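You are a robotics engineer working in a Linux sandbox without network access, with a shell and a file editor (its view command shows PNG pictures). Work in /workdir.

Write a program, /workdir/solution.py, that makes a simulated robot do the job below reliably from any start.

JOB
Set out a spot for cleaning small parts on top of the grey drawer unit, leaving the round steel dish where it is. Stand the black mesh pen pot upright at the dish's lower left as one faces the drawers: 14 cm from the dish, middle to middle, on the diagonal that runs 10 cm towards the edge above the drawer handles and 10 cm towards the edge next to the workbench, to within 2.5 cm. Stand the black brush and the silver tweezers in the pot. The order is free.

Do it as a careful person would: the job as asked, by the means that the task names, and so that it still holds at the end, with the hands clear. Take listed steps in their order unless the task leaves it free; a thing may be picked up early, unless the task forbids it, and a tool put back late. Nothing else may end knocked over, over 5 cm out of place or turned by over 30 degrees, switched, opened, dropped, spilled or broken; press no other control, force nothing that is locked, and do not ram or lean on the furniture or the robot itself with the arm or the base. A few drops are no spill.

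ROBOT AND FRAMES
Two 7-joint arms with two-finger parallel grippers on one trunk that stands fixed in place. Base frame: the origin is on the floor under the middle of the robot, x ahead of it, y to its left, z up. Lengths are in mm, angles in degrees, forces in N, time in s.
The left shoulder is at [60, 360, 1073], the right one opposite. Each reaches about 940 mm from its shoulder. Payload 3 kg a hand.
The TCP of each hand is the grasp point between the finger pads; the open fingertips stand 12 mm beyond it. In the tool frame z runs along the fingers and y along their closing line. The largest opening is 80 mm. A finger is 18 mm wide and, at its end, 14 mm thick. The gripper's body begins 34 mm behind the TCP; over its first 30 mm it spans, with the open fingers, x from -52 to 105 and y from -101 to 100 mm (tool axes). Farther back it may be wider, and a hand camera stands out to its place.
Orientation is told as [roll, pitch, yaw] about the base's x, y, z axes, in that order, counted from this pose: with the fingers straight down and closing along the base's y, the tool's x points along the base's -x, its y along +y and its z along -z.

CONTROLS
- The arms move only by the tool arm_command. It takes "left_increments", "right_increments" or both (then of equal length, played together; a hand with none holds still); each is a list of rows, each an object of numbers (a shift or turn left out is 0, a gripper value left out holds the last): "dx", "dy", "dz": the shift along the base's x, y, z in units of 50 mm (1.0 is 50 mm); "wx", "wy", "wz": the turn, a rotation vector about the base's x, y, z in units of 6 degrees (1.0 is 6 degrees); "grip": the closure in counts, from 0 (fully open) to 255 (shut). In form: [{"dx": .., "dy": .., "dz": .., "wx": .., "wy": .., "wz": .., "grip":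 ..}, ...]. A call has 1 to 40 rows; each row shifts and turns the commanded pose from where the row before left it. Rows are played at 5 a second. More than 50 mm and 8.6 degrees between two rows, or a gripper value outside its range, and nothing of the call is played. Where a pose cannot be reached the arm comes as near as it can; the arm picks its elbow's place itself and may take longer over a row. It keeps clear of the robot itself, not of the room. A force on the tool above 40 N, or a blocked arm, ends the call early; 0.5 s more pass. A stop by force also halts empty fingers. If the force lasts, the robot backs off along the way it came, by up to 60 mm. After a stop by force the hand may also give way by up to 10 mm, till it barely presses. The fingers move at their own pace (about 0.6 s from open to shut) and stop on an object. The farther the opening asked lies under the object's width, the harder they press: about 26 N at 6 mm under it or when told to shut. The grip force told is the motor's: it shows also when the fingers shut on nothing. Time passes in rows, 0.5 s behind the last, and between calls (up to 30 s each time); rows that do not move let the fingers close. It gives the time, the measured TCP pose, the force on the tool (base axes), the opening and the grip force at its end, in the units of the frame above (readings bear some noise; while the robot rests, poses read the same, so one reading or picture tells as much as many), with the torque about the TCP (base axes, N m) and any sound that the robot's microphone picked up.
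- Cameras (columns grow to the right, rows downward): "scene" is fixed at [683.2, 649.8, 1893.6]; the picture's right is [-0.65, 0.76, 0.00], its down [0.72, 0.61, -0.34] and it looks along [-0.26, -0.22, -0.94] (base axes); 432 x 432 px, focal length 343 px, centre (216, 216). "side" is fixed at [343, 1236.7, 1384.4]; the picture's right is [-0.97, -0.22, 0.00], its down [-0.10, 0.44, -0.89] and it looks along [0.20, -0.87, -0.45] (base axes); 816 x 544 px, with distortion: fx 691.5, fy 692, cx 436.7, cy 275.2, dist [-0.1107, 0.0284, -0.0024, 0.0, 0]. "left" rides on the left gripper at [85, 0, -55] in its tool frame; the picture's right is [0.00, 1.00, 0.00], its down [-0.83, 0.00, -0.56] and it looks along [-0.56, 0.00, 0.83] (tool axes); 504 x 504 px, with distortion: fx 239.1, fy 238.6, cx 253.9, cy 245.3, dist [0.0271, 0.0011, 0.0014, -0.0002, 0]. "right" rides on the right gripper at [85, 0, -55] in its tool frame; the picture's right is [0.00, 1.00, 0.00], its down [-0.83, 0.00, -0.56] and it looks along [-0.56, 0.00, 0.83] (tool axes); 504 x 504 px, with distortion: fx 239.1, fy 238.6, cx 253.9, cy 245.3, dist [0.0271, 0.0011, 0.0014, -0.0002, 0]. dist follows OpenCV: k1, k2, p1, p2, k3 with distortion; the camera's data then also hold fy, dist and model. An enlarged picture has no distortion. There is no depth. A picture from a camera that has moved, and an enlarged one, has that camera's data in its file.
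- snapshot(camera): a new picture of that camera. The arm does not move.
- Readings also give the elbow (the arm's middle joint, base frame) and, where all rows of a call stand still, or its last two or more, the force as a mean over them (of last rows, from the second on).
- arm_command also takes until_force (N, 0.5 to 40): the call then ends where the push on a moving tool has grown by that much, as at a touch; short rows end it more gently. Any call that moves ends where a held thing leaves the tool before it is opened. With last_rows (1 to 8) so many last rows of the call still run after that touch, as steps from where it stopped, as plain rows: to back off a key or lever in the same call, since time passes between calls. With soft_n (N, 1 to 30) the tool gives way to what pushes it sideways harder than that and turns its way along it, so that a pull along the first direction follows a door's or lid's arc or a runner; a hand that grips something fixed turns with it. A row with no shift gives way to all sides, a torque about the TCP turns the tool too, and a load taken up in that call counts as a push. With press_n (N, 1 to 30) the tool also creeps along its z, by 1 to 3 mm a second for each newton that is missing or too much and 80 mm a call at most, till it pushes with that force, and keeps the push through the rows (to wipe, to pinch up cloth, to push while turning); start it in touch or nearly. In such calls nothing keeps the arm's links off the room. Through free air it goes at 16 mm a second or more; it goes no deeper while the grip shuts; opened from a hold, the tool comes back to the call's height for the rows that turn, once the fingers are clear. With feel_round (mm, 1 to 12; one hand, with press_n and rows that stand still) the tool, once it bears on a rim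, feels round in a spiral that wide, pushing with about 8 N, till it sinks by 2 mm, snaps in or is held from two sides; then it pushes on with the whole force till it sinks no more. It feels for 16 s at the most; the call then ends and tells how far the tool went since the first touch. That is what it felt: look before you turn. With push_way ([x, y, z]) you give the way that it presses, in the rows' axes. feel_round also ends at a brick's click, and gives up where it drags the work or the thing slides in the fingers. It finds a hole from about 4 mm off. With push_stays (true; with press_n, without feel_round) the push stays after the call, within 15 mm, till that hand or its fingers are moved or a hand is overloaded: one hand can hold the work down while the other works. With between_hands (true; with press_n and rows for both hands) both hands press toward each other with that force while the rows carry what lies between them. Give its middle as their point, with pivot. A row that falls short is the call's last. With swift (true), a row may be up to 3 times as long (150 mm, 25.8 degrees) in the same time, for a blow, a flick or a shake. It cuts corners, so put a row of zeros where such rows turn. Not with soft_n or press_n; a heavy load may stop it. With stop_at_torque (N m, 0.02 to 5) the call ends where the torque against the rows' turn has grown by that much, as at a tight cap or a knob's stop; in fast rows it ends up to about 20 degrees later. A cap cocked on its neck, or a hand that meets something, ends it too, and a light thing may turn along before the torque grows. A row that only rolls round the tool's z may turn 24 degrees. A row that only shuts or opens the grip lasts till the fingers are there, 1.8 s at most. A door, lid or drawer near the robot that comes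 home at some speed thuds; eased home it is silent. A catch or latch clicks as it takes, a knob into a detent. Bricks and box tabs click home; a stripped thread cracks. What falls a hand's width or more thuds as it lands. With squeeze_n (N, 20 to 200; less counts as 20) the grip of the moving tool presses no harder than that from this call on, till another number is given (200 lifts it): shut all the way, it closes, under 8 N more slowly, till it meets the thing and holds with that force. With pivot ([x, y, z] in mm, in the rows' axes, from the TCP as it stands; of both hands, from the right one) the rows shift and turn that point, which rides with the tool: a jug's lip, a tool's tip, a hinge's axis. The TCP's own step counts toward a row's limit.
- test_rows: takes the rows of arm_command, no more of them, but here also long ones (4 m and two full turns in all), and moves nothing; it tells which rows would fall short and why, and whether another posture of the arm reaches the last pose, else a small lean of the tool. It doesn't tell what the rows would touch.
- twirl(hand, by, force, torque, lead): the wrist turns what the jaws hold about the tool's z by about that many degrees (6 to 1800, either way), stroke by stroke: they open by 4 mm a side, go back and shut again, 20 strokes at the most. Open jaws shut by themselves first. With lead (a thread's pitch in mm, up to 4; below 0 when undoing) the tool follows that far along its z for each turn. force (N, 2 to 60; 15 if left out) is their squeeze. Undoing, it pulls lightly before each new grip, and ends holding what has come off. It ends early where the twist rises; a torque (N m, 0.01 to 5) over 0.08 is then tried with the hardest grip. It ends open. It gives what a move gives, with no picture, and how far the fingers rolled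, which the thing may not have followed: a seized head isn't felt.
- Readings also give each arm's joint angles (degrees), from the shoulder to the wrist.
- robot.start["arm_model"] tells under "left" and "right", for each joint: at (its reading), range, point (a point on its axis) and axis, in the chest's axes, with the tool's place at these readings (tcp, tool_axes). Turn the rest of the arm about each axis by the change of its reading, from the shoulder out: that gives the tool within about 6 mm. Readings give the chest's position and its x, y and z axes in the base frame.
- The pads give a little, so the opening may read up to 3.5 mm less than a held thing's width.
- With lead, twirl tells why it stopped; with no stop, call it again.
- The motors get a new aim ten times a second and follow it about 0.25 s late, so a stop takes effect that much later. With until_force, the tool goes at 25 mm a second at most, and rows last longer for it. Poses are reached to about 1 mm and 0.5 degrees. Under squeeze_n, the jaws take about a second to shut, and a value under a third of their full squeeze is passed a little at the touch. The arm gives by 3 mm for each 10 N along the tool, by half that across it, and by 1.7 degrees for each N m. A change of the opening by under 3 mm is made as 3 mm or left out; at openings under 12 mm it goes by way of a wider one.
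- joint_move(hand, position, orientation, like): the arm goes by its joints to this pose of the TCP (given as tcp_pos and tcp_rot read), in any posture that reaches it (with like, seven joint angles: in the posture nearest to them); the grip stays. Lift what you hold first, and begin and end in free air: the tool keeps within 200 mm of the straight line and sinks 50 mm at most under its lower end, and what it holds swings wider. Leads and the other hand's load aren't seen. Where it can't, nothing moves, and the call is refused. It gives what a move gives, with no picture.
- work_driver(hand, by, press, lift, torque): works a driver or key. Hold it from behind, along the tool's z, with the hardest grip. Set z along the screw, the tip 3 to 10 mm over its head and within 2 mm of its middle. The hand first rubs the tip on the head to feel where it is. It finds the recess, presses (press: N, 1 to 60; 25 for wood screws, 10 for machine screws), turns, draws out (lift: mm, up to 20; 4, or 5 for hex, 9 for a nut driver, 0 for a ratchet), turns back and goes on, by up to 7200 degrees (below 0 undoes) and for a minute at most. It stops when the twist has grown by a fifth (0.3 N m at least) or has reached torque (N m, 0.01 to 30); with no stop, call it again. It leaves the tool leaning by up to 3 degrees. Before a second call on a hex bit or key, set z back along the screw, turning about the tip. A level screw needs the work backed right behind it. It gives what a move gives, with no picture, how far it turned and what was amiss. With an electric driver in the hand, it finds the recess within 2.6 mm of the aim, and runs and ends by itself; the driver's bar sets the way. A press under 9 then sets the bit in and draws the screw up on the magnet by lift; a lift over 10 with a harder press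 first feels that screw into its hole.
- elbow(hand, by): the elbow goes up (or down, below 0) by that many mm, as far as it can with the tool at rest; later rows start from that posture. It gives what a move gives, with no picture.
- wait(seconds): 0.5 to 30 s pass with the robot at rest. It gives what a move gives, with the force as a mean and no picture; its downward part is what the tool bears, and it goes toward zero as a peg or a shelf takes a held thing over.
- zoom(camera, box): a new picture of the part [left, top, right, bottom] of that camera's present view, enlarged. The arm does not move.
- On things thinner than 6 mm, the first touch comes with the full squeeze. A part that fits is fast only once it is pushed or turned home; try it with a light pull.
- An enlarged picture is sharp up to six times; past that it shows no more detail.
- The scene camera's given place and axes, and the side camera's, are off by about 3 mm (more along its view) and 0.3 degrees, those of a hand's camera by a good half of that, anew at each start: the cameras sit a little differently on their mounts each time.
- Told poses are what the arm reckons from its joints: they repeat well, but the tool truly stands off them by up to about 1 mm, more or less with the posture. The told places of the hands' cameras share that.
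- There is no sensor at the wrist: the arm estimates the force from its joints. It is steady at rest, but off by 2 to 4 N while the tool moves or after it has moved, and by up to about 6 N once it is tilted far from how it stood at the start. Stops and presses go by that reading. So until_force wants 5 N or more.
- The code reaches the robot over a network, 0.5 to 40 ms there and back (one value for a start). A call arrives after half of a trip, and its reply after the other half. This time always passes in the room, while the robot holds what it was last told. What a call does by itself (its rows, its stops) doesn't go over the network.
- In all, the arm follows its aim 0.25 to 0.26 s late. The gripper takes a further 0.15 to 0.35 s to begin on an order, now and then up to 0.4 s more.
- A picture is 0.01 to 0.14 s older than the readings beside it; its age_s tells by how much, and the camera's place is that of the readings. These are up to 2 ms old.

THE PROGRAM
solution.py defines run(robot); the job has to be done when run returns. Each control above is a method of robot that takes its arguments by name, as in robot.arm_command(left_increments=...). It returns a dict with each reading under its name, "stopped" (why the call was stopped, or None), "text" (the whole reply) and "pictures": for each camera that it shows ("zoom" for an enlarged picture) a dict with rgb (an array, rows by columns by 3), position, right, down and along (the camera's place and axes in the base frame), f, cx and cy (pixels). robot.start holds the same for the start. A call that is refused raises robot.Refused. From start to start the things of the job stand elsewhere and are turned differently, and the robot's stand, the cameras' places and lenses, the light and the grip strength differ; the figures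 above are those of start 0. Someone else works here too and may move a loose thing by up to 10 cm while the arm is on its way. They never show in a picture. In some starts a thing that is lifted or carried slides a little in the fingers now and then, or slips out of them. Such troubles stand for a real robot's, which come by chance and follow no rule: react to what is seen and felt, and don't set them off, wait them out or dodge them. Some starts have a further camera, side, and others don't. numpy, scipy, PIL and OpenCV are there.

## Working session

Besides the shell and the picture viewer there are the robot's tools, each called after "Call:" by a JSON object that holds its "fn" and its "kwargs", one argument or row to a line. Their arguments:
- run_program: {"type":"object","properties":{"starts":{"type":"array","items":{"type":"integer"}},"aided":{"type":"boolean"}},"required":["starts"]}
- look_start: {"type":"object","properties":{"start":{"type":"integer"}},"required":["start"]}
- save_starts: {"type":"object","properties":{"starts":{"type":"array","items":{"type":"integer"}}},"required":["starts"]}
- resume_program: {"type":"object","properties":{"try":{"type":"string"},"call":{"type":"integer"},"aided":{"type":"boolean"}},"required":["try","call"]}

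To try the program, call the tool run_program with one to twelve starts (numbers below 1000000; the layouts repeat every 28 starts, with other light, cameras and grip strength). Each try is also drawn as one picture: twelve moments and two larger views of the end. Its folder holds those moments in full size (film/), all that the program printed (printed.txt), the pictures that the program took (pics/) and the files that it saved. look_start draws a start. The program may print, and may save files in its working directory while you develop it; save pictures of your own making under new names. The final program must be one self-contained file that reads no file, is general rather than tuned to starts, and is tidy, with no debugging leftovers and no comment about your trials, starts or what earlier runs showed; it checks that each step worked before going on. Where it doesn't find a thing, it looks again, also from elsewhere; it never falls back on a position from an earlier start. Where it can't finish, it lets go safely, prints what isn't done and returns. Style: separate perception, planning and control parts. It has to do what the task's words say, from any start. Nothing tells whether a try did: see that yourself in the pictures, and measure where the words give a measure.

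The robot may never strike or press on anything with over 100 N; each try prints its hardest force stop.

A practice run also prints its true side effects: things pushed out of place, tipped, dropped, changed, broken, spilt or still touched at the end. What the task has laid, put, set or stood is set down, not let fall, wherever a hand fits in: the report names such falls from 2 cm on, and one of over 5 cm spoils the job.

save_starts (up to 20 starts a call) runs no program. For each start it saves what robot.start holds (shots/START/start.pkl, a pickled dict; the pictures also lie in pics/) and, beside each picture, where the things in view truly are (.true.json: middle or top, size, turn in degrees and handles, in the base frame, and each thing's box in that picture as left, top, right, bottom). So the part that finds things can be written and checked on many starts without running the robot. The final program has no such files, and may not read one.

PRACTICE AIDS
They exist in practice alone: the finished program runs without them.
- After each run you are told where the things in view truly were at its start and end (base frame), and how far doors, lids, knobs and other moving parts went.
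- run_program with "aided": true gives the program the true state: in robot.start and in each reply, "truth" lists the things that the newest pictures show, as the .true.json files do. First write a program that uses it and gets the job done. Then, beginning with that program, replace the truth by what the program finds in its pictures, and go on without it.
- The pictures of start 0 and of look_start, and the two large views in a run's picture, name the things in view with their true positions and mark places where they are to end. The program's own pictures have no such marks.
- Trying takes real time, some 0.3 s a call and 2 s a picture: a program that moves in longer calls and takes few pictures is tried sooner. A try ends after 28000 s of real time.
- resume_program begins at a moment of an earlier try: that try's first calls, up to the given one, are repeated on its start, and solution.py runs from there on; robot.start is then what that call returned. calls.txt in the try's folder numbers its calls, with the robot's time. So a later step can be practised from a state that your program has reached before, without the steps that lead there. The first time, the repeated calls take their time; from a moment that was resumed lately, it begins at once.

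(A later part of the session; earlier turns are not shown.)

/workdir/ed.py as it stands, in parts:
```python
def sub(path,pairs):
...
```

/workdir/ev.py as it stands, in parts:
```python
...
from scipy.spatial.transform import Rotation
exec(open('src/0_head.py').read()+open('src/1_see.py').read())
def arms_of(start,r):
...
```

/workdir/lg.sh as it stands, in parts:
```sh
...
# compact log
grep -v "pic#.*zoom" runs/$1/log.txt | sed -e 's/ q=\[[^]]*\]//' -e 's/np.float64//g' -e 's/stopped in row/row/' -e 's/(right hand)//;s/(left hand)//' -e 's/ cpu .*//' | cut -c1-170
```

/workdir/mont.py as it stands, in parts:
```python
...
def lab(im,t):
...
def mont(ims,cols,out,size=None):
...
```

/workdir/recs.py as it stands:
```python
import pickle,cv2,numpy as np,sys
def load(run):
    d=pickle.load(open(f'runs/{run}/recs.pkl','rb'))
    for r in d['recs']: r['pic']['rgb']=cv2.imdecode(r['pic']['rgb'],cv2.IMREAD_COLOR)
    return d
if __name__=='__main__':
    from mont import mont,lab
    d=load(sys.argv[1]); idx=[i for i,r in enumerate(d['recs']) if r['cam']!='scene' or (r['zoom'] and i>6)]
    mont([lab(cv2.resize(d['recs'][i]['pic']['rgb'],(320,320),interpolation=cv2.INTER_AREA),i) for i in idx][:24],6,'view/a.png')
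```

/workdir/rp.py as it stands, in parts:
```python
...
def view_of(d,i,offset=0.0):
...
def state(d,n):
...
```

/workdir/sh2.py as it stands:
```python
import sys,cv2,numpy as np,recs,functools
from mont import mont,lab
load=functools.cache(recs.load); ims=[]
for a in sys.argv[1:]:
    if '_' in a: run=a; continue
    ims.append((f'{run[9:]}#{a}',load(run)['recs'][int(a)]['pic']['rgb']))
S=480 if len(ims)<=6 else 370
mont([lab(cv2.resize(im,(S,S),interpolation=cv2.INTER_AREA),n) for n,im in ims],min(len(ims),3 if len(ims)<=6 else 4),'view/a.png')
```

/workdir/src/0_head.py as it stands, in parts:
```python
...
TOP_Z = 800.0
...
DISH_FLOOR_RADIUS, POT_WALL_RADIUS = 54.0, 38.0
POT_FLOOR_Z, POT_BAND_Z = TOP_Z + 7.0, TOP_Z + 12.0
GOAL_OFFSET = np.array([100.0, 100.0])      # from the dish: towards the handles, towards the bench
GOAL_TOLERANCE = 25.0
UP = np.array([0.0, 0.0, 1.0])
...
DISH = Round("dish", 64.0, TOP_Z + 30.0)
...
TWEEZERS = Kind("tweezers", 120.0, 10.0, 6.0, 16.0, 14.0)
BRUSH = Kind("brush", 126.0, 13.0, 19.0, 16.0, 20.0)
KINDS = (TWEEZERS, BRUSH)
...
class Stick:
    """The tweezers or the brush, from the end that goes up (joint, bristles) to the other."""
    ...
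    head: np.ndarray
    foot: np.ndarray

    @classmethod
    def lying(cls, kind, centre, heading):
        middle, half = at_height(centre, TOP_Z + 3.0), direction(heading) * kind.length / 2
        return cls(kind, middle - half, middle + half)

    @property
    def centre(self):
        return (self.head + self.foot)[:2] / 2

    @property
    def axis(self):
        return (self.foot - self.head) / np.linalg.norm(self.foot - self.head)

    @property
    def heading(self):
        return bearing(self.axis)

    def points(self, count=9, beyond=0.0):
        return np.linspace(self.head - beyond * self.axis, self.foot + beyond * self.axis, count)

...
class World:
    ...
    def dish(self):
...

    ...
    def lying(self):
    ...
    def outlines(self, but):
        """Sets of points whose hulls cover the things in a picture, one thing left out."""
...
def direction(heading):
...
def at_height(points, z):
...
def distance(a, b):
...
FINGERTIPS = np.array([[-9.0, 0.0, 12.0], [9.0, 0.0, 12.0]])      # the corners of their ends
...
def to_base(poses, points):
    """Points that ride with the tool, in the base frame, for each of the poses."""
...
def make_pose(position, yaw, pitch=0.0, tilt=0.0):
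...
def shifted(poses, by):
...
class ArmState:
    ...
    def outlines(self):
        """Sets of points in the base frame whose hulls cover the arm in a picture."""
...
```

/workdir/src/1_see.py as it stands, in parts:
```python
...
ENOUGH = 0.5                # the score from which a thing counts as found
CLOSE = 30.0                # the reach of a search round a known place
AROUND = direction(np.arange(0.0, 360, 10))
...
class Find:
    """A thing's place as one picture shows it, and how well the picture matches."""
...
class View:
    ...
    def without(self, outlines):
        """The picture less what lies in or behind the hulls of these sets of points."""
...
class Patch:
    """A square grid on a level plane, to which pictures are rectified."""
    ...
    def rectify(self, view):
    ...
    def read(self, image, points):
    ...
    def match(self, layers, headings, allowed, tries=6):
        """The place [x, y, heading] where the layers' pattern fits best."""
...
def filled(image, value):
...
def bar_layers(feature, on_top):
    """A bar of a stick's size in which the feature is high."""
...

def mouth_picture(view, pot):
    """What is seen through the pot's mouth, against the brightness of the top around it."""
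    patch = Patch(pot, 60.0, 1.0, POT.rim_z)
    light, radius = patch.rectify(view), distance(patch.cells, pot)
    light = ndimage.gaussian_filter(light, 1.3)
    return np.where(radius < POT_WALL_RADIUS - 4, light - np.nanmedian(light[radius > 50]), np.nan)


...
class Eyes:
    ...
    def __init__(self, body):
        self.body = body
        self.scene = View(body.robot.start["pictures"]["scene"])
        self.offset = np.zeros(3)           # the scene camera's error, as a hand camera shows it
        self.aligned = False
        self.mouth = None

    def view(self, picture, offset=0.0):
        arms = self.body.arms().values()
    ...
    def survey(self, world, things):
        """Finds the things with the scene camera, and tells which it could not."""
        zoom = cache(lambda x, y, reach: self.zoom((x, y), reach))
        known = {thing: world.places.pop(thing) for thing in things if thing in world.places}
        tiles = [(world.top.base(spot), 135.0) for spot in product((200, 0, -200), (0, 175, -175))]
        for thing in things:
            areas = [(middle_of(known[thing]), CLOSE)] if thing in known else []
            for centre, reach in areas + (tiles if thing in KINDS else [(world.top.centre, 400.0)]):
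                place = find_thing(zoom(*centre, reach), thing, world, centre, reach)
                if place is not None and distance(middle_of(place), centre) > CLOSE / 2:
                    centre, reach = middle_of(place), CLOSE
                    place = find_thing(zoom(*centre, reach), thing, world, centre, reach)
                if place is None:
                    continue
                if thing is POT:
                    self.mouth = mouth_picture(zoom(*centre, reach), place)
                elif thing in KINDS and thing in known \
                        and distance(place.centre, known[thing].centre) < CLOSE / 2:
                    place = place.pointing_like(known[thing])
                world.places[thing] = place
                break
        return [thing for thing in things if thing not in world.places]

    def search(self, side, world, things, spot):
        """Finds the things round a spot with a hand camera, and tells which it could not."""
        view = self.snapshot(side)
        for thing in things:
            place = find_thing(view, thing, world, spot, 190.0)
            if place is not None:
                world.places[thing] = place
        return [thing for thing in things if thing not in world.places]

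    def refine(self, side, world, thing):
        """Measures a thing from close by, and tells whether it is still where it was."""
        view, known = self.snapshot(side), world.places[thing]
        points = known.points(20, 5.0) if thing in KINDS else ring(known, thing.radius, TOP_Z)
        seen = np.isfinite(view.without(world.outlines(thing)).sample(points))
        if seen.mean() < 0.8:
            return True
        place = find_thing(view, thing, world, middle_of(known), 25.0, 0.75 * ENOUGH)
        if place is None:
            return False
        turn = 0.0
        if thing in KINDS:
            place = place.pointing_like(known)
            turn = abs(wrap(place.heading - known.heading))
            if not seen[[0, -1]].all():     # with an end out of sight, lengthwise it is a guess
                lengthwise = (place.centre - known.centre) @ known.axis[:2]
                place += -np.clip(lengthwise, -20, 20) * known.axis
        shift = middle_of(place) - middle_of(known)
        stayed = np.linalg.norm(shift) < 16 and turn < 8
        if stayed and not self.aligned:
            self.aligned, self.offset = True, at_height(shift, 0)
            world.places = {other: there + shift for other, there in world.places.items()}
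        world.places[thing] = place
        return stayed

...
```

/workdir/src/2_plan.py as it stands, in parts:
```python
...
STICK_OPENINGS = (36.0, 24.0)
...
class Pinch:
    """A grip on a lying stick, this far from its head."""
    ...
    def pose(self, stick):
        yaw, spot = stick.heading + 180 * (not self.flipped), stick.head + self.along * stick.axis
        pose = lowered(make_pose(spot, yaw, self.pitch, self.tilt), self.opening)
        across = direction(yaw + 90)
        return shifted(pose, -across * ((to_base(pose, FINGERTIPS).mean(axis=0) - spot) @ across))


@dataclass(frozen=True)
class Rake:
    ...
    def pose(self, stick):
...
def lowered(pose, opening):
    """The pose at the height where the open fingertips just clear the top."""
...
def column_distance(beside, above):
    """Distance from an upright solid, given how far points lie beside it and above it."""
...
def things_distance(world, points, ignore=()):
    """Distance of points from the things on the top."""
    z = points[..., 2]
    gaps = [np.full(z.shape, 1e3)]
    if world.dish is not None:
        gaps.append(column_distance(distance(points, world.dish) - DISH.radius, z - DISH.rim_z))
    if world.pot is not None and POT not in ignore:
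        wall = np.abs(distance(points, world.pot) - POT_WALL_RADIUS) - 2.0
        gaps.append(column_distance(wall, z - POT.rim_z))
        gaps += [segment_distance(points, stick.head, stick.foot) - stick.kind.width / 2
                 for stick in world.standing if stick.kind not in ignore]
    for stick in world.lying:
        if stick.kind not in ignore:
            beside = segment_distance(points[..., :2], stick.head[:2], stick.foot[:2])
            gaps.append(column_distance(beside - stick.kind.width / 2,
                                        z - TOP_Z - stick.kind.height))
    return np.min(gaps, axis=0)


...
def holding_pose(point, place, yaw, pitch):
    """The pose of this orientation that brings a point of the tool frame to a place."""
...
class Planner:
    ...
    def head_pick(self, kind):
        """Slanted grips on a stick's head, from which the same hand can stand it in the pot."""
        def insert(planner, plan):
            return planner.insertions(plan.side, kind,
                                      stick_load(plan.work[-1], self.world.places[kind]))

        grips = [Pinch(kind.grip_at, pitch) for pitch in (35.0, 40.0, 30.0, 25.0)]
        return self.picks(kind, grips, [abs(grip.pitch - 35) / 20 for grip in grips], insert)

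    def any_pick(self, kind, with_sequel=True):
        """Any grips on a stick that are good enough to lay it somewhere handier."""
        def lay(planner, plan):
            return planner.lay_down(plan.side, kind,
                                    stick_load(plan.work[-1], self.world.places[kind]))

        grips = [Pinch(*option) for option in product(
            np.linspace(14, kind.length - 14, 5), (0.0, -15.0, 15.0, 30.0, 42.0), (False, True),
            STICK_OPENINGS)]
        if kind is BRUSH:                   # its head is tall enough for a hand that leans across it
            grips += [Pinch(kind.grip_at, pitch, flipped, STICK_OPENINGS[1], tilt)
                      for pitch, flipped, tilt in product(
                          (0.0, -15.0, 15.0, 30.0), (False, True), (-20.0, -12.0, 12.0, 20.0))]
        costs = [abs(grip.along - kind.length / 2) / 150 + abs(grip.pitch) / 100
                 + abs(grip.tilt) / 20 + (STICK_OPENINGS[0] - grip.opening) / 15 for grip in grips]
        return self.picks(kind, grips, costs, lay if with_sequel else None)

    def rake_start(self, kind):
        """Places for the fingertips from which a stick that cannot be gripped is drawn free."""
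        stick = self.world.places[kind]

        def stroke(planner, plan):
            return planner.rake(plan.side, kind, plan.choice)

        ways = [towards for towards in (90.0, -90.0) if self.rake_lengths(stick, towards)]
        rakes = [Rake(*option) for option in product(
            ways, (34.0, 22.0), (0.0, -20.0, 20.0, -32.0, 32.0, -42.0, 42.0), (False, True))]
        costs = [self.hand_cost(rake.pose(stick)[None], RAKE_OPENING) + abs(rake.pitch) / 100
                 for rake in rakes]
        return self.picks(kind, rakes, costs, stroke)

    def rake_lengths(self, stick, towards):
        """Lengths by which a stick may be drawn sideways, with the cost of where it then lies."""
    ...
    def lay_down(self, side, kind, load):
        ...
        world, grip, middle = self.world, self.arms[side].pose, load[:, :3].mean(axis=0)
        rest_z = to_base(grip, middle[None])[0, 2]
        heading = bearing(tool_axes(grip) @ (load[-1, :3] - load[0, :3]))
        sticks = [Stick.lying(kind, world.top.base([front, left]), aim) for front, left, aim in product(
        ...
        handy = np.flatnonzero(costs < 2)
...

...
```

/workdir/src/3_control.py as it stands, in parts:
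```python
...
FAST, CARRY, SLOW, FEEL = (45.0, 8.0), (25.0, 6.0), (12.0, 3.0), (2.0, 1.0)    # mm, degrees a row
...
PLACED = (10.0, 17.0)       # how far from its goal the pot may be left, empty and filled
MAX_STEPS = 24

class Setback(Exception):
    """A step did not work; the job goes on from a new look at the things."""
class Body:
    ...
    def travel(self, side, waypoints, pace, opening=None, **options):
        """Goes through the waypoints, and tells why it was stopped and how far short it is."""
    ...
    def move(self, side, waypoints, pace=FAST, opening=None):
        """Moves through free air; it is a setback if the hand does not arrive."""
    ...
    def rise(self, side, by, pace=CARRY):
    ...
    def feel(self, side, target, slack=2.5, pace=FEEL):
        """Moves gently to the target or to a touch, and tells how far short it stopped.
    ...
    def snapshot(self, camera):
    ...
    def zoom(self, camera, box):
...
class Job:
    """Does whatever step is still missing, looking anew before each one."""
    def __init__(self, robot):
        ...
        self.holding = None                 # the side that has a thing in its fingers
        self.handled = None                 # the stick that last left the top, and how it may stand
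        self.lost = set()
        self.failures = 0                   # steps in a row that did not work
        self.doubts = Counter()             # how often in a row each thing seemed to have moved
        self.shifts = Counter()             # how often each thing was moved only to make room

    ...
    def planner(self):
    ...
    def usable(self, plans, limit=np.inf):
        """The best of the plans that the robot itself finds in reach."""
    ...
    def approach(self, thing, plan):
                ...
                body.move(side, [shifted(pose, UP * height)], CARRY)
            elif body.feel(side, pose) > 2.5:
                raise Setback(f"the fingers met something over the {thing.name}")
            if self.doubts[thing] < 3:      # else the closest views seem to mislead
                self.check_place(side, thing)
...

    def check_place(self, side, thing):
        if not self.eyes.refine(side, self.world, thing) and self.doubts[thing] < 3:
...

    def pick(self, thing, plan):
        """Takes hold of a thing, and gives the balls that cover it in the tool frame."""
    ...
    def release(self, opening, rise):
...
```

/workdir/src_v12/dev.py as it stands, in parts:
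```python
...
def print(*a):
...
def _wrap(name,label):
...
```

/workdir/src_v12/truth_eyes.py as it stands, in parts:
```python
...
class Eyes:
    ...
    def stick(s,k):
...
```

```bash
cd /workdir && cp -r src src_v14 && python - <<'E'
from ed import sub
sub('src/0_head.py',[
('''GOAL_OFFSET =''','''LYING_Z, PROPPED_Z = TOP_Z + 3.0, TOP_Z + 19.0    # a stick's middle on the top, and on the dish
GOAL_OFFSET ='''),
('''    def lying(cls, kind, centre, heading):
        middle, half = at_height(centre, TOP_Z + 3.0), direction(heading) * kind.length / 2
''','''    def lying(cls, kind, centre, heading, z=LYING_Z):
        middle, half = at_height(centre, z), direction(heading) * kind.length / 2
'''),
('''    def points(self''','''    @property
    def propped(self):
        """Whether it lies in or across the dish, at a slant that is not known."""
        return self.head[2] > (LYING_Z + PROPPED_Z) / 2

    def points(self'''),
])
sub('src/1_see.py',[
('''def mouth_picture(view, pot):''','''def dish_picture(view, dish):
    return Patch(dish, 120.0, 1.0, PROPPED_Z).rectify(view)


def find_on_dish(picture, empty, kind, dish):
    """A stick in or across the dish: the bar by which its picture differs from the empty dish's."""
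    patch, change = Patch(dish, 120.0, 1.0, PROPPED_Z), picture - empty
    change = np.abs(change - np.nanmedian(change))
    best = patch.match(bar_layers(filled(change, 0) / 0.15, np.isfinite(change)),
                       np.arange(0.0, 180, 4), lambda _: distance(patch.cells, dish) < DISH.radius + 20)
    return Find(Stick.lying(kind, best.place[:2], best.place[2], PROPPED_Z), best.score)


def mouth_picture(view, pot):'''),
('''        self.mouth = None
''','''        self.mouth = None
        self.empty_dish = None
'''),
('''                    self.mouth = mouth_picture(zoom(*centre, reach), place)
''','''                    self.mouth = mouth_picture(zoom(*centre, reach), place)
                elif thing is DISH and self.empty_dish is None:
                    self.empty_dish = dish_picture(zoom(*centre, reach), place)
'''),
('''    def search(self, side''','''    def search_dish(self, world, kind):
        """Tells whether a stick is found on the dish."""
        view = self.zoom(world.dish, CLOSE).without(world.outlines(DISH))
        found = find_on_dish(dish_picture(view, world.dish), self.empty_dish, kind, world.dish)
        if found.score > ON_DISH:
            world.places[kind] = found.place
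        return kind in world.places

    def search(self, side'''),
('''        if seen.mean() < 0.8:
''','''        if seen.mean() < 0.8 or thing in KINDS and known.propped:
'''),
('''CLOSE = 30.0 ''','''ON_DISH = 0.25              # the same for a stick on the dish, which mirrors it
CLOSE = 30.0 '''),
])
sub('src/2_plan.py',[
('''        pose = lowered(make_pose(spot, yaw, self.pitch, self.tilt), self.opening)
        across = direction(yaw + 90)
        return shifted(pose, -across * ((to_base(pose, FINGERTIPS).mean(axis=0) - spot) @ across))
''','''        pose = lowered(make_pose(spot, yaw, self.pitch, self.tilt), self.opening)
        across = direction(yaw + 90)
        off_line = (to_base(pose, FINGERTIPS).mean(axis=0) - spot) @ across
        return shifted(pose, 6 * stick.propped * UP - off_line * across)
'''),
('''        gaps.append(column_distance(distance(points, world.dish) - DISH.radius, z - DISH.rim_z))
''','''        radius = distance(points, world.dish)
        wall = np.maximum(radius - DISH.radius, DISH_FLOOR_RADIUS - radius)
        gaps.append(column_distance(wall, z - DISH.rim_z))
'''),
('''        grips = [Pinch(kind.grip_at, pitch) for pitch in (35.0, 40.0, 30.0, 25.0)]
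''','''        if self.world.places[kind].propped:
            return []
        grips = [Pinch(kind.grip_at, pitch) for pitch in (35.0, 40.0, 30.0, 25.0)]
'''),
('''        rest_z = to_base(grip, middle[None])[0, 2]
''','''        rest_z = max(to_base(lowered(grip, 0.0), middle[None])[0, 2], LYING_Z)
'''),
('''        ways = [towards for towards in (90.0, -90.0) if self.rake_lengths(stick, towards)]
''','''        ways = [way for way in (90.0, -90.0) if not stick.propped and self.rake_lengths(stick, way)]
'''),
])
sub('src/3_control.py',[
('''        self.handled = None
        for spot''','''        self.handled = None
        if world.dish is not None:
            missing = [thing for thing in missing
                       if thing not in KINDS or not eyes.search_dish(world, thing)]
        for spot'''),
])
E
cat >> src/dev.py <<'E'
_wrap('find_on_dish',lambda *a:f'{a[2].name} on dish:')
E
cat > src/drop_test.py <<'E'

_N=Counter(); _sp=Job.stand_in_pot; _rng=np.random.default_rng(SEED)
MAX_STEPS=60
def _drop(self,kind,plan):
    if _N[kind]>=DROPS: return _sp(self,kind,plan)
    _N[kind]+=1; self.shifts[kind]=0; b,side=self.body,plan.side
    load=self.pick(kind,plan); b.rise(side,130)
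    p=b.pose(side); mid=load[:,:3].mean(0); at=self.world.dish+_rng.uniform(-40,40,2)
    e=holding_pose(mid,at_height(at,TOP_Z+60),p[3],p[5]-_rng.uniform(0,20))
    print('DROP',kind.name,(at-self.world.dish).round())
    b.move(side,[[*e[:2],p[2]+20,*e[3:]],e],CARRY); self.release(36,UP*80)
Job.stand_in_pot=_drop
_R=run
def run(robot):
    robot.start=dict(robot.start); robot.start.setdefault('pictures',{})
    for c in ('scene','left','right'): robot.start['pictures'][c]=robot.snapshot(camera=c)['pictures'][c]
    _R(robot)
E
./build.sh dev; (echo "SEED=1; DROPS=3"; cat src/drop_test.py) >> solution.py; head -4 runs/014_start58/calls.txt | cut -c1-100
```

```text
1 1.5 s test_rows
2 4.0 s arm_command
3 4.0 s test_rows
4 5.9 s arm_command
```

Call:
{"fn": "resume_program", "kwargs": {
  "try": "014_start58",
  "call": 1
}}

```text
start 58: the program ran to its end; ended at 2158 s after 1456 calls; force stops 0; side effects: none; picture: runs/015_start58/film.png
truly, at the start (base frame, mm): pen pot middle [422.0, -165.0, 849.0], turned 130.0 degrees; top of the drawer unit top [658.0, -106.0, 800.0], turned 135.0 degrees; antistatic brush middle [777.0, -211.0, 809.0], turned 91.0 degrees; tweezers middle [486.0, -260.0, 803.0], turned -76.0 degrees
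truly, at the end (base frame, mm): pen pot middle [644.0, 8.0, 849.0], turned 136.0 degrees; top of the drawer unit top [658.0, -106.0, 800.0], turned 135.0 degrees; antistatic brush middle [777.0, -211.0, 809.0], turned 91.0 degrees; tweezers middle [666.0, -138.0, 826.0], turned -72.0 degrees; sponge middle [495.0, 566.0, 816.0]
truly, parts that move: top drawer slides from 0 (shut) to 475 (open) mm: 0 at the start, 0 to 0 on the way, 0 at the end; second drawer slides from 0 (shut) to 475 (open) mm: 0 at the start, 0 to 0 on the way, 0 at the end; extractor key slides from 0 (shut) to 2 (open) mm: -0 at the start, -0 to -0 on the way, -0 at the end; extractor fan turns from 0 (shut) to 360 (open) degrees: -0 at the start, -0 to -0 on the way, -0 at the end; third drawer slides from 0 (shut) to 475 (open) mm: 0 at the start, 0 to 0 on the way, 0 at the end
he tweezers
Setback: the fingers met something over the tweezers
Setback: the fingers met something over the tweezers
Setback: the fingers met something over the tweezers
Setback: the fingers met something over the tweezers
Setback: the fingers met something over the tweezers
Setback: the fingers met something over the tweezers
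Setback: the fingers met something over the tweezers
Setback: the fingers met something over the tweezers
Setback: the fingers met something over the tweezers
Setback: the fingers met something over the tweezers
Setback: the fingers met something over the tweezers
Setback: the fingers met something over the tweezers
Setback: the fingers met something over the tweezers
Setback: the fingers met something over the tweezers
Setback: the fingers met something over the tweezers
Setback: the fingers met something over the tweezers
Setback: the fingers met something over the tweezers
Setback: the fingers met something over the tweezers
Setback: the fingers met something over the tweezers
Setback: the fingers met something over the tweezers
Setback: the fingers met something over the tweezers
Setback: the fingers met something over the tweezers
Setback: the fingers met something over the tweezers
Setback: the fingers met something over the tweezers
Setback: the fingers met something over the tweezers
Setback: the fingers met something over the tweezers
Setback: the fingers met something over the tweezers
Setback: the fingers met something over the tweezers
Setback: the fingers met something over the tweezers
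Setback: the fingers met something over the tweezers
Setback: the fingers met something over the tweezers
Setback: the fingers met something over the tweezers
Setback: the fingers met something over the tweezers
Setback: the fingers met something over the tweezers
Setback: the fingers met something over the tweezers
Setback: the fingers met something over the tweezers
Setback: the fingers met something over the tweezers
Setback: the fingers met something over the tweezers
Setback: the fingers met something over the tweezers
Setback: the fingers met something over the tweezers
Setback: the fingers met something over the tweezers
Setback: the fingers met something over the tweezers
Setback: the fingers met something over the tweezers
Setback: the fingers met something over the tweezers
Setback: the fingers met something over the tweezers
Not done: the tweezers could not be stood in the pot
Not done: the brush could not be stood in the pot
```

```bash
cd /workdir && awk '/DROP/{f=1} f' runs/015_start58/log.txt | grep -v "tweezers near.*r135\|dish near\|pot near\|brush near" | awk '/pic#/{p=$1; next} {print p, $0}' | grep "DROP\|on dish\|STEP [lr]\|Pinch\|UF\|Setb\|n=1 \|r25\|r30" | cut -c1-175 | sed 's/q=\[[^]]*\]//; s/np.float64//' | head -40
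```

```text
 DROP tweezers [ 1. 36.]
 Setback: the right hand did not arrive (it fell short)
 Setback: the right hand did not arrive (it fell short)
  t=69.8 r n=1  pose=[474.9, -214.0, 816.5, 104.4, 1.4, 36.1]  F=[-0.7, 2.2, 0.8] open=24.1  
pic#26    tweezers near [487.0, -255.0] r30: c=[488.3, -267.7] h=-75.2 s=0.78
pic#26  plans S7 2 [('r', 0.29), ('r', 0.54)] -> ([0], Pinch(along=16.0, pitch=35.0, flipped=False, opening=36.0, tilt=0.0)) cpu 24.8
pic#27    tweezers near [488.0, -268.0] r25: c=[489.3, -265.4] h=-75.3 s=0.80
pic#28    tweezers near [489.0, -265.0] r25: c=[489.9, -267.2] h=-75.3 s=0.79
pic#28  t=87.2 r n=11 UF pose=[479.0, -224.3, 816.8, 104.4, 0.0, 34.9]  F=[0.7, 2.6, 0.3] open=35.9  
pic#29    tweezers near [490.0, -267.0] r25: c=[489.5, -265.4] h=-75.4 s=0.79
pic#29  t=89.0 r n=1  pose=[479.0, -224.3, 816.9, 104.4, 0.0, 34.9]  F=[0.9, 2.7, 0.2] open=3.0  
pic#29 DROP tweezers [ 36. -15.]
pic#29  t=95.1 r n=1  pose=[670.7, -108.7, 880.7, 104.2, 0.0, 26.6]  F=[-0.3, 2.1, -1.0] open=35.9  
pic#33    tweezers near [489.0, -265.0] r30: c=[475.5, -292.6] h=134.7 s=0.20
pic#43    tweezers on dish: c=[670.6, -150.7] h=103.4 s=0.48
pic#43  plans S10 2 [('r', 2.32), ('r', 2.08)] -> ([0], Pinch(along=(83.0), pitch=15.0, flipped=True, opening=24.0, tilt=0.0)) cpu 50.5
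pic#43  STEP lay_handier ['tweezers', '']
pic#45  t=132.5 r n=11 UF pose=[665.2, -128.3, 829.1, 103.6, 0.0, 14.8]  F=[0.7, 1.5, -0.3] open=24.1 STOP stopped in row 11 (right hand): TOUC
pic#45  t=133.8 r n=4 UF pose=[665.3, -128.3, 829.1, 103.6, 0.0, 14.8]  F=[1.3, 1.0, 0.3] open=23.7 STOP stopped in row 4 (right hand): TOUCH 
pic#45  t=135.5 r n=4 UF pose=[665.3, -128.1, 829.1, 103.1, -0.1, 15.3]  F=[1.3, 0.9, 0.8] open=24.1 STOP stopped in row 4 (right hand): TOUCH 
pic#45 Setback: the fingers met something over the tweezers
pic#49    tweezers near [671.0, -151.0] r30: None s=0.00
pic#59    tweezers on dish: c=[670.6, -149.8] h=103.6 s=0.48
pic#59  plans S13 2 [('r', 2.37), ('r', 2.12)] -> ([0], Pinch(along=(83.0), pitch=15.0, flipped=True, opening=24.0, tilt=0.0)) cpu 71.8
pic#59  STEP lay_handier ['tweezers', '']
pic#61  t=169.7 r n=12 UF pose=[665.4, -126.8, 829.0, 103.5, 0.1, 14.9]  F=[-0.7, -0.2, 0.6] open=24.1 STOP stopped in row 11 (right hand): TOU
pic#61  t=171.1 r n=4 UF pose=[665.2, -127.2, 828.9, 103.5, 0.1, 14.9]  F=[-1.7, -0.9, 3.5] open=23.7 STOP stopped in row 4 (right hand): TOUCH
pic#61  t=172.4 r n=4 UF pose=[665.6, -126.9, 828.9, 104.0, 0.0, 15.1]  F=[-5.5, -1.8, 15.0] open=23.7  
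pic#61 Setback: the fingers met something over the tweezers
pic#65    tweezers near [671.0, -150.0] r30: None s=0.00
pic#75    tweezers on dish: c=[670.5, -149.8] h=103.5 s=0.48
pic#75  plans S16 2 [('r', 2.51), ('r', 2.55)] -> ([0], Pinch(along=(83.0), pitch=-15.0, flipped=True, opening=24.0, tilt=0.0)) cpu 94.2
pic#75  STEP lay_handier ['tweezers', '']
pic#77  t=207.8 r n=12 UF pose=[665.9, -127.3, 828.8, 103.7, 0.2, -15.1]  F=[0.3, -0.2, 0.7] open=23.7 STOP stopped in row 12 (right hand): TOU
pic#77  t=209.2 r n=4 UF pose=[666.1, -127.4, 828.8, 103.2, 0.2, -15.1]  F=[0.6, 0.0, 1.2] open=24.1 STOP stopped in row 4 (right hand): TOUCH 
pic#77  t=210.5 r n=4 UF pose=[666.2, -127.1, 828.7, 103.6, 0.0, -15.0]  F=[-0.8, 0.1, 13.5] open=24.1  
pic#77 Setback: the fingers met something over the tweezers
pic#81    tweezers near [671.0, -150.0] r30: None s=0.00
pic#91    tweezers on dish: c=[670.6, -150.8] h=103.5 s=0.48
pic#91  plans S19 2 [('r', 2.72), ('r', 2.5)] -> ([0], Pinch(along=(83.0), pitch=30.0, flipped=False, opening=24.0, tilt=0.0)) cpu 116.6
```

```bash
cd /workdir && python sh2.py 015_start58 43 44 45; grep "dish near" runs/015_start58/log.txt | sed -n '1,6p;$p'
```

```text
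   dish near [658.0, -107.0] r400: [649.6, -136.8] s=0.86
   dish near [650.0, -137.0] r30: [649.6, -136.8] s=0.91
   dish near [645.0, -135.0] r110: [645.1, -134.8] s=0.94
   dish near [645.0, -135.0] r30: [645.1, -134.8] s=0.90
   dish near [645.0, -135.0] r30: [645.1, -134.8] s=0.91
   dish near [645.0, -135.0] r30: [645.1, -134.8] s=0.92
   dish near [646.0, -134.0] r30: [646.4, -134.4] s=0.89
```

View /workdir/view/a.png

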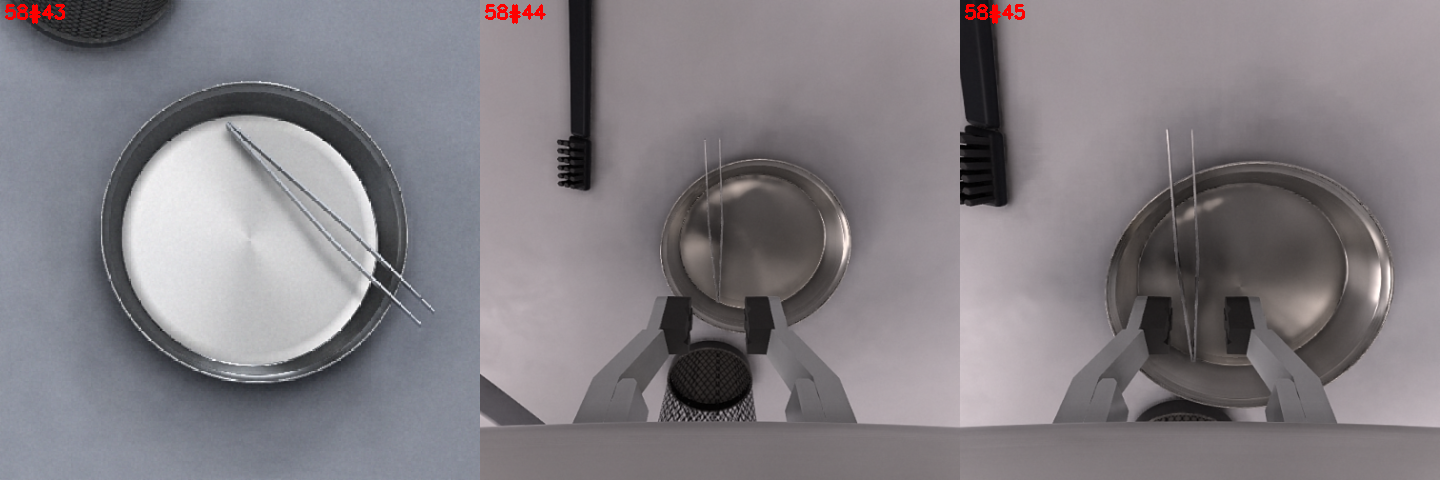

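```bash
cd /workdir && python - <<'E'
from ed import sub
sub('src/0_head.py',[('TOP_Z + 3.0, TOP_Z + 19.0 ','TOP_Z + 3.0, TOP_Z + 25.0 ')])
sub('src/2_plan.py',[
('''        return shifted(pose, 6 * stick.propped * UP - off_line * across)
''','''        return shifted(pose, -off_line * across)
'''),
('''        grips = [Pinch(*option) for option in product(
            np.linspace(14, kind.length - 14, 5), (0.0, -15.0, 15.0, 30.0, 42.0), (False, True),
            STICK_OPENINGS)]
        if kind is BRUSH:                   # its head is tall enough for a hand that leans across it
''','''        propped = self.world.places[kind].propped
        from_end = 38.0 if propped else 14.0
        grips = [Pinch(*option) for option in product(
            np.linspace(from_end, kind.length - from_end, 5), (0.0, -15.0, 15.0, 30.0, 42.0),
            (False, True), STICK_OPENINGS)]
        if kind is BRUSH and not propped:   # its head is tall enough for a hand leaning across it
'''),
])
sub('src/3_control.py',[
('''            elif body.feel(side, pose) > 2.5:
                raise Setback(f"the fingers met something over the {thing.name}")
''','''            else:
                self.descend(side, thing, pose)
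'''),
('''    def check_place(self''','''    def descend(self, side, thing, pose):
        """Feels down to a grip; in the dish, its floor stops the fingers sooner."""
        slack = 18.0 if thing in KINDS and self.world.places[thing].propped else 2.5
        short = self.body.feel(side, pose, slack)
        if short > slack:
            raise Setback(f"the fingers met something over the {thing.name}")
        if short > 2.5:
            self.body.rise(side, 1.5)

    def check_place(self'''),
('''        for stick in world.lying:
            plan = self.usable(planner.head''','''        for stick in world.lying if self.failures < 6 else world.lying[::-1]:
            plan = self.usable(planner.head'''),
('MAX_STEPS = 24','MAX_STEPS = 32'),
])
sub('src/drop_test.py',[('MAX_STEPS=60','MAX_STEPS=24'),('b.move(side,[[*e[:2],p[2]+20,*e[3:]],e],CARRY)','b.travel(side,[[*e[:2],p[2]+20,*e[3:]],e],CARRY)'),('TOP_Z+60','TOP_Z+70')])
E
./build.sh dev; (echo "SEED=2; DROPS=3"; cat src/drop_test.py) >> solution.py
```

```text
(no output)
```

Call:
{"fn": "resume_program", "kwargs": {
  "try": "014_start66",
  "call": 1
}}

```text
start 66: the program ran to its end; ended at 606 s after 623 calls; force stops 1, the hardest at 40 N; side effects: none; picture: runs/016_start66/film.png
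truly, at the start (base frame, mm): pen pot middle [436.0, -88.0, 849.0], turned 78.0 degrees; top of the drawer unit top [658.0, -106.0, 800.0], turned 135.0 degrees; antistatic brush middle [724.0, 75.0, 809.0], turned -175.0 degrees; tweezers middle [439.0, 47.0, 803.0], turned 121.0 degrees; extractor fan middle [759.0, 372.0, 896.0], turned to -0.0 degrees (shut 0.0, open 360.0); fume extractor middle [757.0, 375.0, 890.0], turned -135.0 degrees; extractor key middle [693.0, 356.0, 828.0], slid to -0.0 (shut 0.0, open 2.0); steel parts dish middle [601.0, -187.0, 815.0], turned 135.0 degrees; alcohol pad tin middle [576.0, 506.0, 809.0], turned -135.0 degrees
truly, at the end (base frame, mm): pen pot middle [604.0, -45.0, 849.0], turned 78.0 degrees; top of the drawer unit top [658.0, -106.0, 800.0], turned 135.0 degrees; antistatic brush middle [643.0, -225.0, 827.0], turned 153.0 degrees; tweezers middle [574.0, -83.0, 803.0], turned 139.0 degrees
truly, parts that move: extractor fan turns from 0 (shut) to 360 (open) degrees: -0 at the start, -0 to -0 on the way, -0 at the end; extractor key slides from 0 (shut) to 2 (open) mm: -0 at the start, -0 to -0 on the way, -0 at the end; top drawer slides from 0 (shut) to 475 (open) mm: 0 at the start, 0 to 0 on the way, 0 at the end; second drawer slides from 0 (shut) to 475 (open) mm: 0 at the start, 0 to 0 on the way, 0 at the end; third drawer slides from 0 (shut) to 475 (open) mm: 0 at the start, 0 to 0 on the way, 0 at the end; temperature dial turns from 0 (shut) to 250 (open) degrees: 0 at the start, 0 to 0 on the way, 0 at the end
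DROP tweezers [-19. -16.]
DROP tweezers [-33.   8.]
DROP tweezers [-25. -36.]
DROP brush [13.  5.]
Setback: the right hand did not arrive (it fell short)
Setback: the right hand did not arrive (stopped in row 3 (right hand): the force on the tool passed its limit at 40 N (the readings are from after the stop); the commanded pose is now the measured one)
Setback: the brush is not in the fingers
Setback: the brush is not in the fingers
Setback: there is no clear way to lay the tweezers down
Setback: the brush is not in the fingers
Setback: the brush is not in the fingers
Setback: the brush is not in the fingers
Setback: the brush is not in the fingers
Setback: the brush is not in the fingers
Setback: the brush is not in the fingers
Setback: the brush is not in the fingers
Setback: the brush is not in the fingers
Setback: the brush is not in the fingers
Setback: the brush is not in the fingers
Setback: the brush is not in the fingers
Not done: the tweezers could not be stood in the pot
Not done: the brush could not be stood in the pot
```

```bash
cd /workdir && cat > dl.sh <<'E'
awk '/DROP/{f=1} f' runs/$1/log.txt | grep -v "r135\|dish near\|pot near" | awk '/pic#/{p=$1; next} {print p, $0}' | grep "DROP\|on dish\|STEP [lr]\|Pinch\|UF\|Setb\|n=1 " | sed 's/q=\[[^]]*\]//; s/np.float64//; s/plans.*Pinch/Pinch/; s/STOP stopped in row/S/; s/(right hand)//; s/(left hand)//; s/F=\[[^]]*\]//; s/ cpu.*//; s/pose=//; s/t=[0-9.]* //' | cut -c1-110
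E
bash dl.sh 016_start66 | grep -n "" | sed -n '1,12p' ; echo ...; bash dl.sh 016_start66 | awk '/DROP brush/{f=1} f' | head -44
```

```text
1: DROP tweezers [-19. -16.]
2:  l n=1  [576.6, -193.5, 962.8, -59.1, -0.2, 11.4]   open=36.5  
3:pic#27  Pinch(along=(60.0), pitch=0.0, flipped=False, opening=36.0, tilt=0.0))
4:pic#27  STEP lay_handier ['tweezers', '']
5:pic#29  r n=11 UF [498.1, -235.8, 814.0, -16.8, 0.0, 0.0]   open=36.5  
6:pic#30  r n=1  [498.2, -235.8, 814.1, -16.8, 0.0, 0.0]   open=8.0  
7:pic#30  r n=7 UF [446.5, -106.8, 814.2, 89.9, 0.0, 0.1]   open=8.2 S 7 : TOUCH 
8:pic#30  r n=1  [446.5, -106.8, 814.2, 89.9, 0.0, 0.1]   open=24.0  
9:pic#34  Pinch(along=16.0, pitch=35.0, flipped=False, opening=36.0, tilt=0.0))
10:pic#36  r n=11 UF [446.7, -65.5, 817.9, 90.0, -0.1, 34.9]   open=36.0  
11:pic#37  r n=1  [446.8, -65.7, 817.6, 90.0, -0.1, 34.9]   open=3.0  
12:pic#37 DROP tweezers [-33.   8.]
...
pic#78 DROP brush [13.  5.]
pic#78  r n=1  [573.6, -158.5, 886.1, 149.8, 0.0, 32.2]   open=36.0  
pic#92    brush on dish: c=[628.2, -244.3] h=-0.0 s=0.44
pic#92  Pinch(along=(50.5), pitch=0.0, flipped=True, opening=36.0, tilt=0.0))
pic#92  STEP lay_handier ['brush', '']
pic#93 Setback: the right hand did not arrive (it fell short)
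pic#107    brush on dish: c=[627.2, -244.0] h=-0.0 s=0.43
pic#107  Pinch(along=(50.5), pitch=0.0, flipped=True, opening=36.0, tilt=0.0))
pic#107  STEP lay_handier ['brush', '']
pic#108 Setback: the right hand did not arrive (stopped in row 3 : the force on the tool passed its limit at 4
pic#122    brush on dish: c=[648.4, -227.7] h=150.3 s=0.40
pic#122  Pinch(along=(38.0), pitch=15.0, flipped=True, opening=36.0, tilt=0.0))
pic#122  STEP lay_handier ['brush', '']
pic#124  r n=12 UF [670.5, -240.3, 814.9, 150.4, -0.3, 14.8]   open=36.0  
pic#125  r n=1  [670.5, -240.4, 814.9, 150.4, -0.3, 14.8]   open=0.0  
pic#125 Setback: the brush is not in the fingers
pic#125  r n=1  [670.5, -240.4, 814.9, 150.4, -0.3, 14.8]   open=24.0  
pic#139    brush on dish: c=[648.5, -227.3] h=149.9 s=0.39
pic#139  Pinch(along=(38.0), pitch=-15.0, flipped=True, opening=36.0, tilt=0.0))
pic#139  STEP lay_handier ['brush', '']
pic#141  r n=12 UF [670.0, -239.8, 815.0, 149.8, -0.3, -15.2]   open=36.0  
pic#142  r n=1  [669.9, -239.6, 815.1, 149.8, -0.3, -15.2]   open=0.0  
pic#142 Setback: the brush is not in the fingers
pic#142  r n=1  [669.9, -239.6, 815.0, 149.8, -0.3, -15.2]   open=24.0  
pic#156    brush on dish: c=[648.4, -227.3] h=149.9 s=0.40
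pic#156  Pinch(along=(106.0), pitch=42.0, flipped=True, opening=24.0, tilt=0.0))
pic#156  STEP lay_handier ['tweezers', '']
pic#158  r n=12 UF [533.5, -48.5, 817.6, 138.9, 0.0, 41.7]   open=24.0  
pic#159  r n=1  [533.3, -48.6, 817.5, 138.9, -0.4, 42.0]   open=7.5  
pic#159 Setback: there is no clear way to lay the tweezers down
pic#159  r n=1  [533.1, -48.9, 827.8, 138.9, -0.4, 42.0]   open=7.5  
pic#159  r n=1 UF [533.0, -48.7, 827.8, 138.9, -0.4, 42.0]   open=7.5  
pic#159  r n=1  [533.0, -48.6, 827.7, 139.0, -0.1, 42.4]   open=24.5  
pic#173    brush on dish: c=[648.3, -227.9] h=150.2 s=0.40
pic#173  Pinch(along=(38.0), pitch=15.0, flipped=True, opening=36.0, tilt=0.0))
pic#173  STEP lay_handier ['brush', '']
pic#175  r n=11 UF [669.4, -240.4, 815.5, 150.1, 0.3, 14.9]   open=36.5  
pic#176  r n=1  [669.4, -240.1, 815.6, 150.1, 0.3, 14.9]   open=0.0  
pic#176 Setback: the brush is not in the fingers
pic#176  r n=1  [669.4, -240.1, 815.6, 150.1, 0.3, 14.9]   open=24.0  
pic#190    brush on dish: c=[648.3, -227.9] h=149.6 s=0.40
pic#190  Pinch(along=(38.0), pitch=15.0, flipped=True, opening=36.0, tilt=0.0))
pic#190  STEP lay_handier ['brush', '']
pic#192  r n=11 UF [669.6, -240.3, 815.7, 149.5, 0.0, 15.1]   open=36.0  
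```

```bash
cd /workdir && python sh2.py 016_start66 92 93 108 122 124 125; bash dl.sh 016_start66 | awk '/DROP tweezers \[-33/{f=1} /DROP brush/{f=0} f' | grep "DROP\|on dish\|Pinch\|n=1 " | cut -c1-90; grep -A8 "pic#93 " runs/016_start66/log.txt | grep "t=" | cut -c1-150;  grep -A3 "pic#108 " runs/016_start66/log.txt | grep "t=" | cut -c1-150
```

```text
pic#37 DROP tweezers [-33.   8.]
pic#37  r n=1  [569.2, -141.7, 894.9, 89.9, -0.3, 20.2]   open=36.0  
pic#51    tweezers on dish: c=[608.7, -186.4] h=103.1 s=0.51
pic#51  Pinch(along=(60.0), pitch=0.0, flipped=True, opening=36.0, tilt=0.0))
pic#53  r n=1  [608.5, -186.7, 827.2, 103.1, -0.1, 0.1]   open=36.0  
pic#54  r n=1  [608.5, -186.7, 827.3, 103.1, -0.2, 0.1]   open=5.5  
pic#54  r n=1  [659.3, -317.9, 813.6, 29.6, 0.0, -0.1]   open=24.2  
pic#59  Pinch(along=16.0, pitch=40.0, flipped=False, opening=36.0, tilt=0.0))
pic#62  r n=1  [636.4, -334.1, 817.3, -149.2, -0.1, 39.8]   open=5.2  
pic#62 DROP tweezers [-25. -36.]
pic#62  r n=1  [540.2, -245.9, 888.1, -149.1, -0.2, 34.5]   open=36.2  
pic#68  Pinch(along=(63.0), pitch=0.0, flipped=True, opening=36.0, tilt=0.0))
pic#71  l n=1  [723.4, 74.3, 812.8, 5.3, 0.2, 0.0]   open=10.0  
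pic#71  l n=1  [658.3, 106.5, 813.5, -30.2, -0.2, -0.0]   open=24.0  
pic#75  Pinch(along=16.0, pitch=35.0, flipped=False, opening=36.0, tilt=0.0))
pic#78  r n=1  [619.5, 126.2, 816.3, 149.8, -0.2, 35.1]   open=12.0  
 t=249.1 r n=3  pose=[617.6, -244.7, 846.8, 0.3, 0.7, -0.6] q=[-17, 27, 28, 123, -20, 34, 25] F=[-6.1, -5.2, 28.7] open=35.5  
 t=252.4 r n=14  pose=[327.8, -379.0, 1168.2, 0.0, -0.5, 0.5] q=[-21, -56, 12, 148, 9, 87, -15] F=[1.1, 0.5, 0.2] open=36.0  
 t=262.4 r n=3  pose=[617.5, -245.5, 848.0, 0.2, 0.2, -0.1] q=[-18, 27, 29, 123, -22, 36, 26] F=[-0.2, 0.0, 3.2] open=36.0 STOP stopped in row 3 (righ
```

View /workdir/view/a.png

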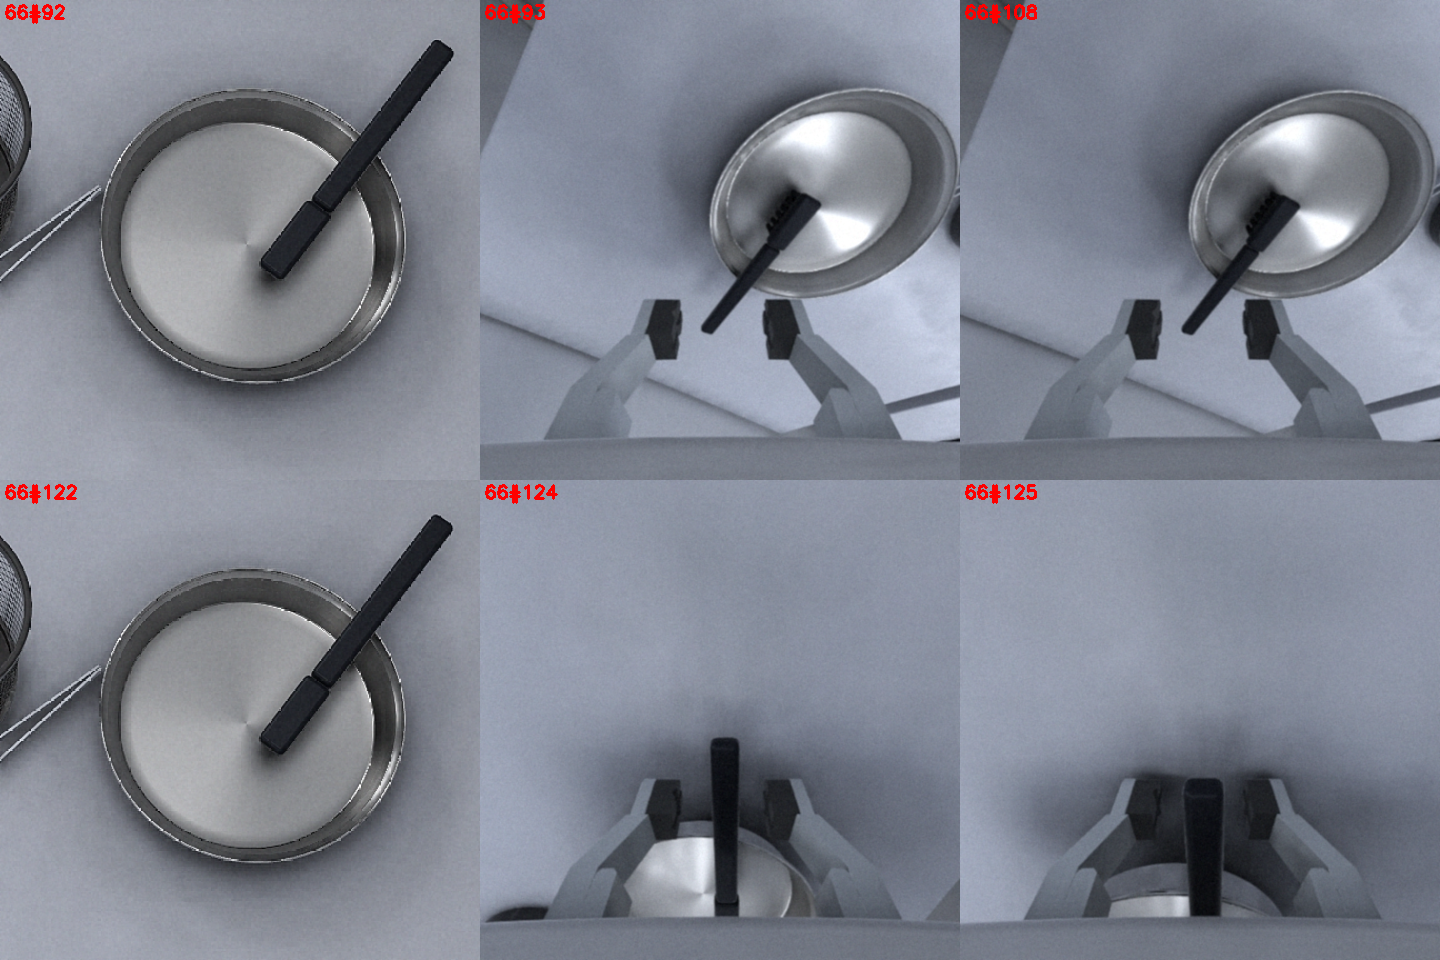

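```bash
cd /workdir && cat > t4.py <<'E'
from rp import *
import re
from mont import mont,lab
ims=[]
for run,pics in (('016_start66',(51,92,122)),('015_start58',(43,))):
    d=recs.load(run); L=open(f'runs/{run}/log.txt').read().split('\n')
    e=[i for i,l in enumerate(L) if 'dish near' in l and 'r30' in l][0]
    n=int([l for l in L[:e] if 'pic#' in l][-1].split()[0][4:]); c=np.array(eval(re.search(r': (\[.*\])',L[e])[1]))
    empty=dish_picture(view_of(d,n),c)
    for k in pics:
        i=next(i for i,l in enumerate(L) if l.strip().startswith(f'pic#{k} ')); sn=int(re.search(r'S(\d+)',next(l for l in L[i:] if ' plans' in l))[1])
        p,b,s=state(d,sn); w=p.world; kind=BRUSH if 'brush' in L[i+1] else TWEEZERS; w.places.pop(kind)
        pic=dish_picture(view_of(d,k,s['offset']).without(w.outlines(DISH)),w.dish)
        f=find_on_dish(pic,empty,kind,w.dish); print(run,k,f.place.centre.round(),round(f.place.heading),round(f.score,2))
        ch=pic-empty; ch=ch-np.nanmedian(ch)
        ims.append(lab(cv2.resize(np.dstack([np.clip(128+filled(ch,-1)*400,0,255).astype(np.uint8)]*3),(300,300)),str(k)))
mont(ims,4,'view/a.png')
E
python t4.py
```

```text
016_start66 51 [ 608. -184.] 103 0.51
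016_start66 92 [ 628. -244.] 0 0.44
016_start66 122 [ 648. -228.] 150 0.4
015_start58 43 [ 669. -151.] 103 0.48
```

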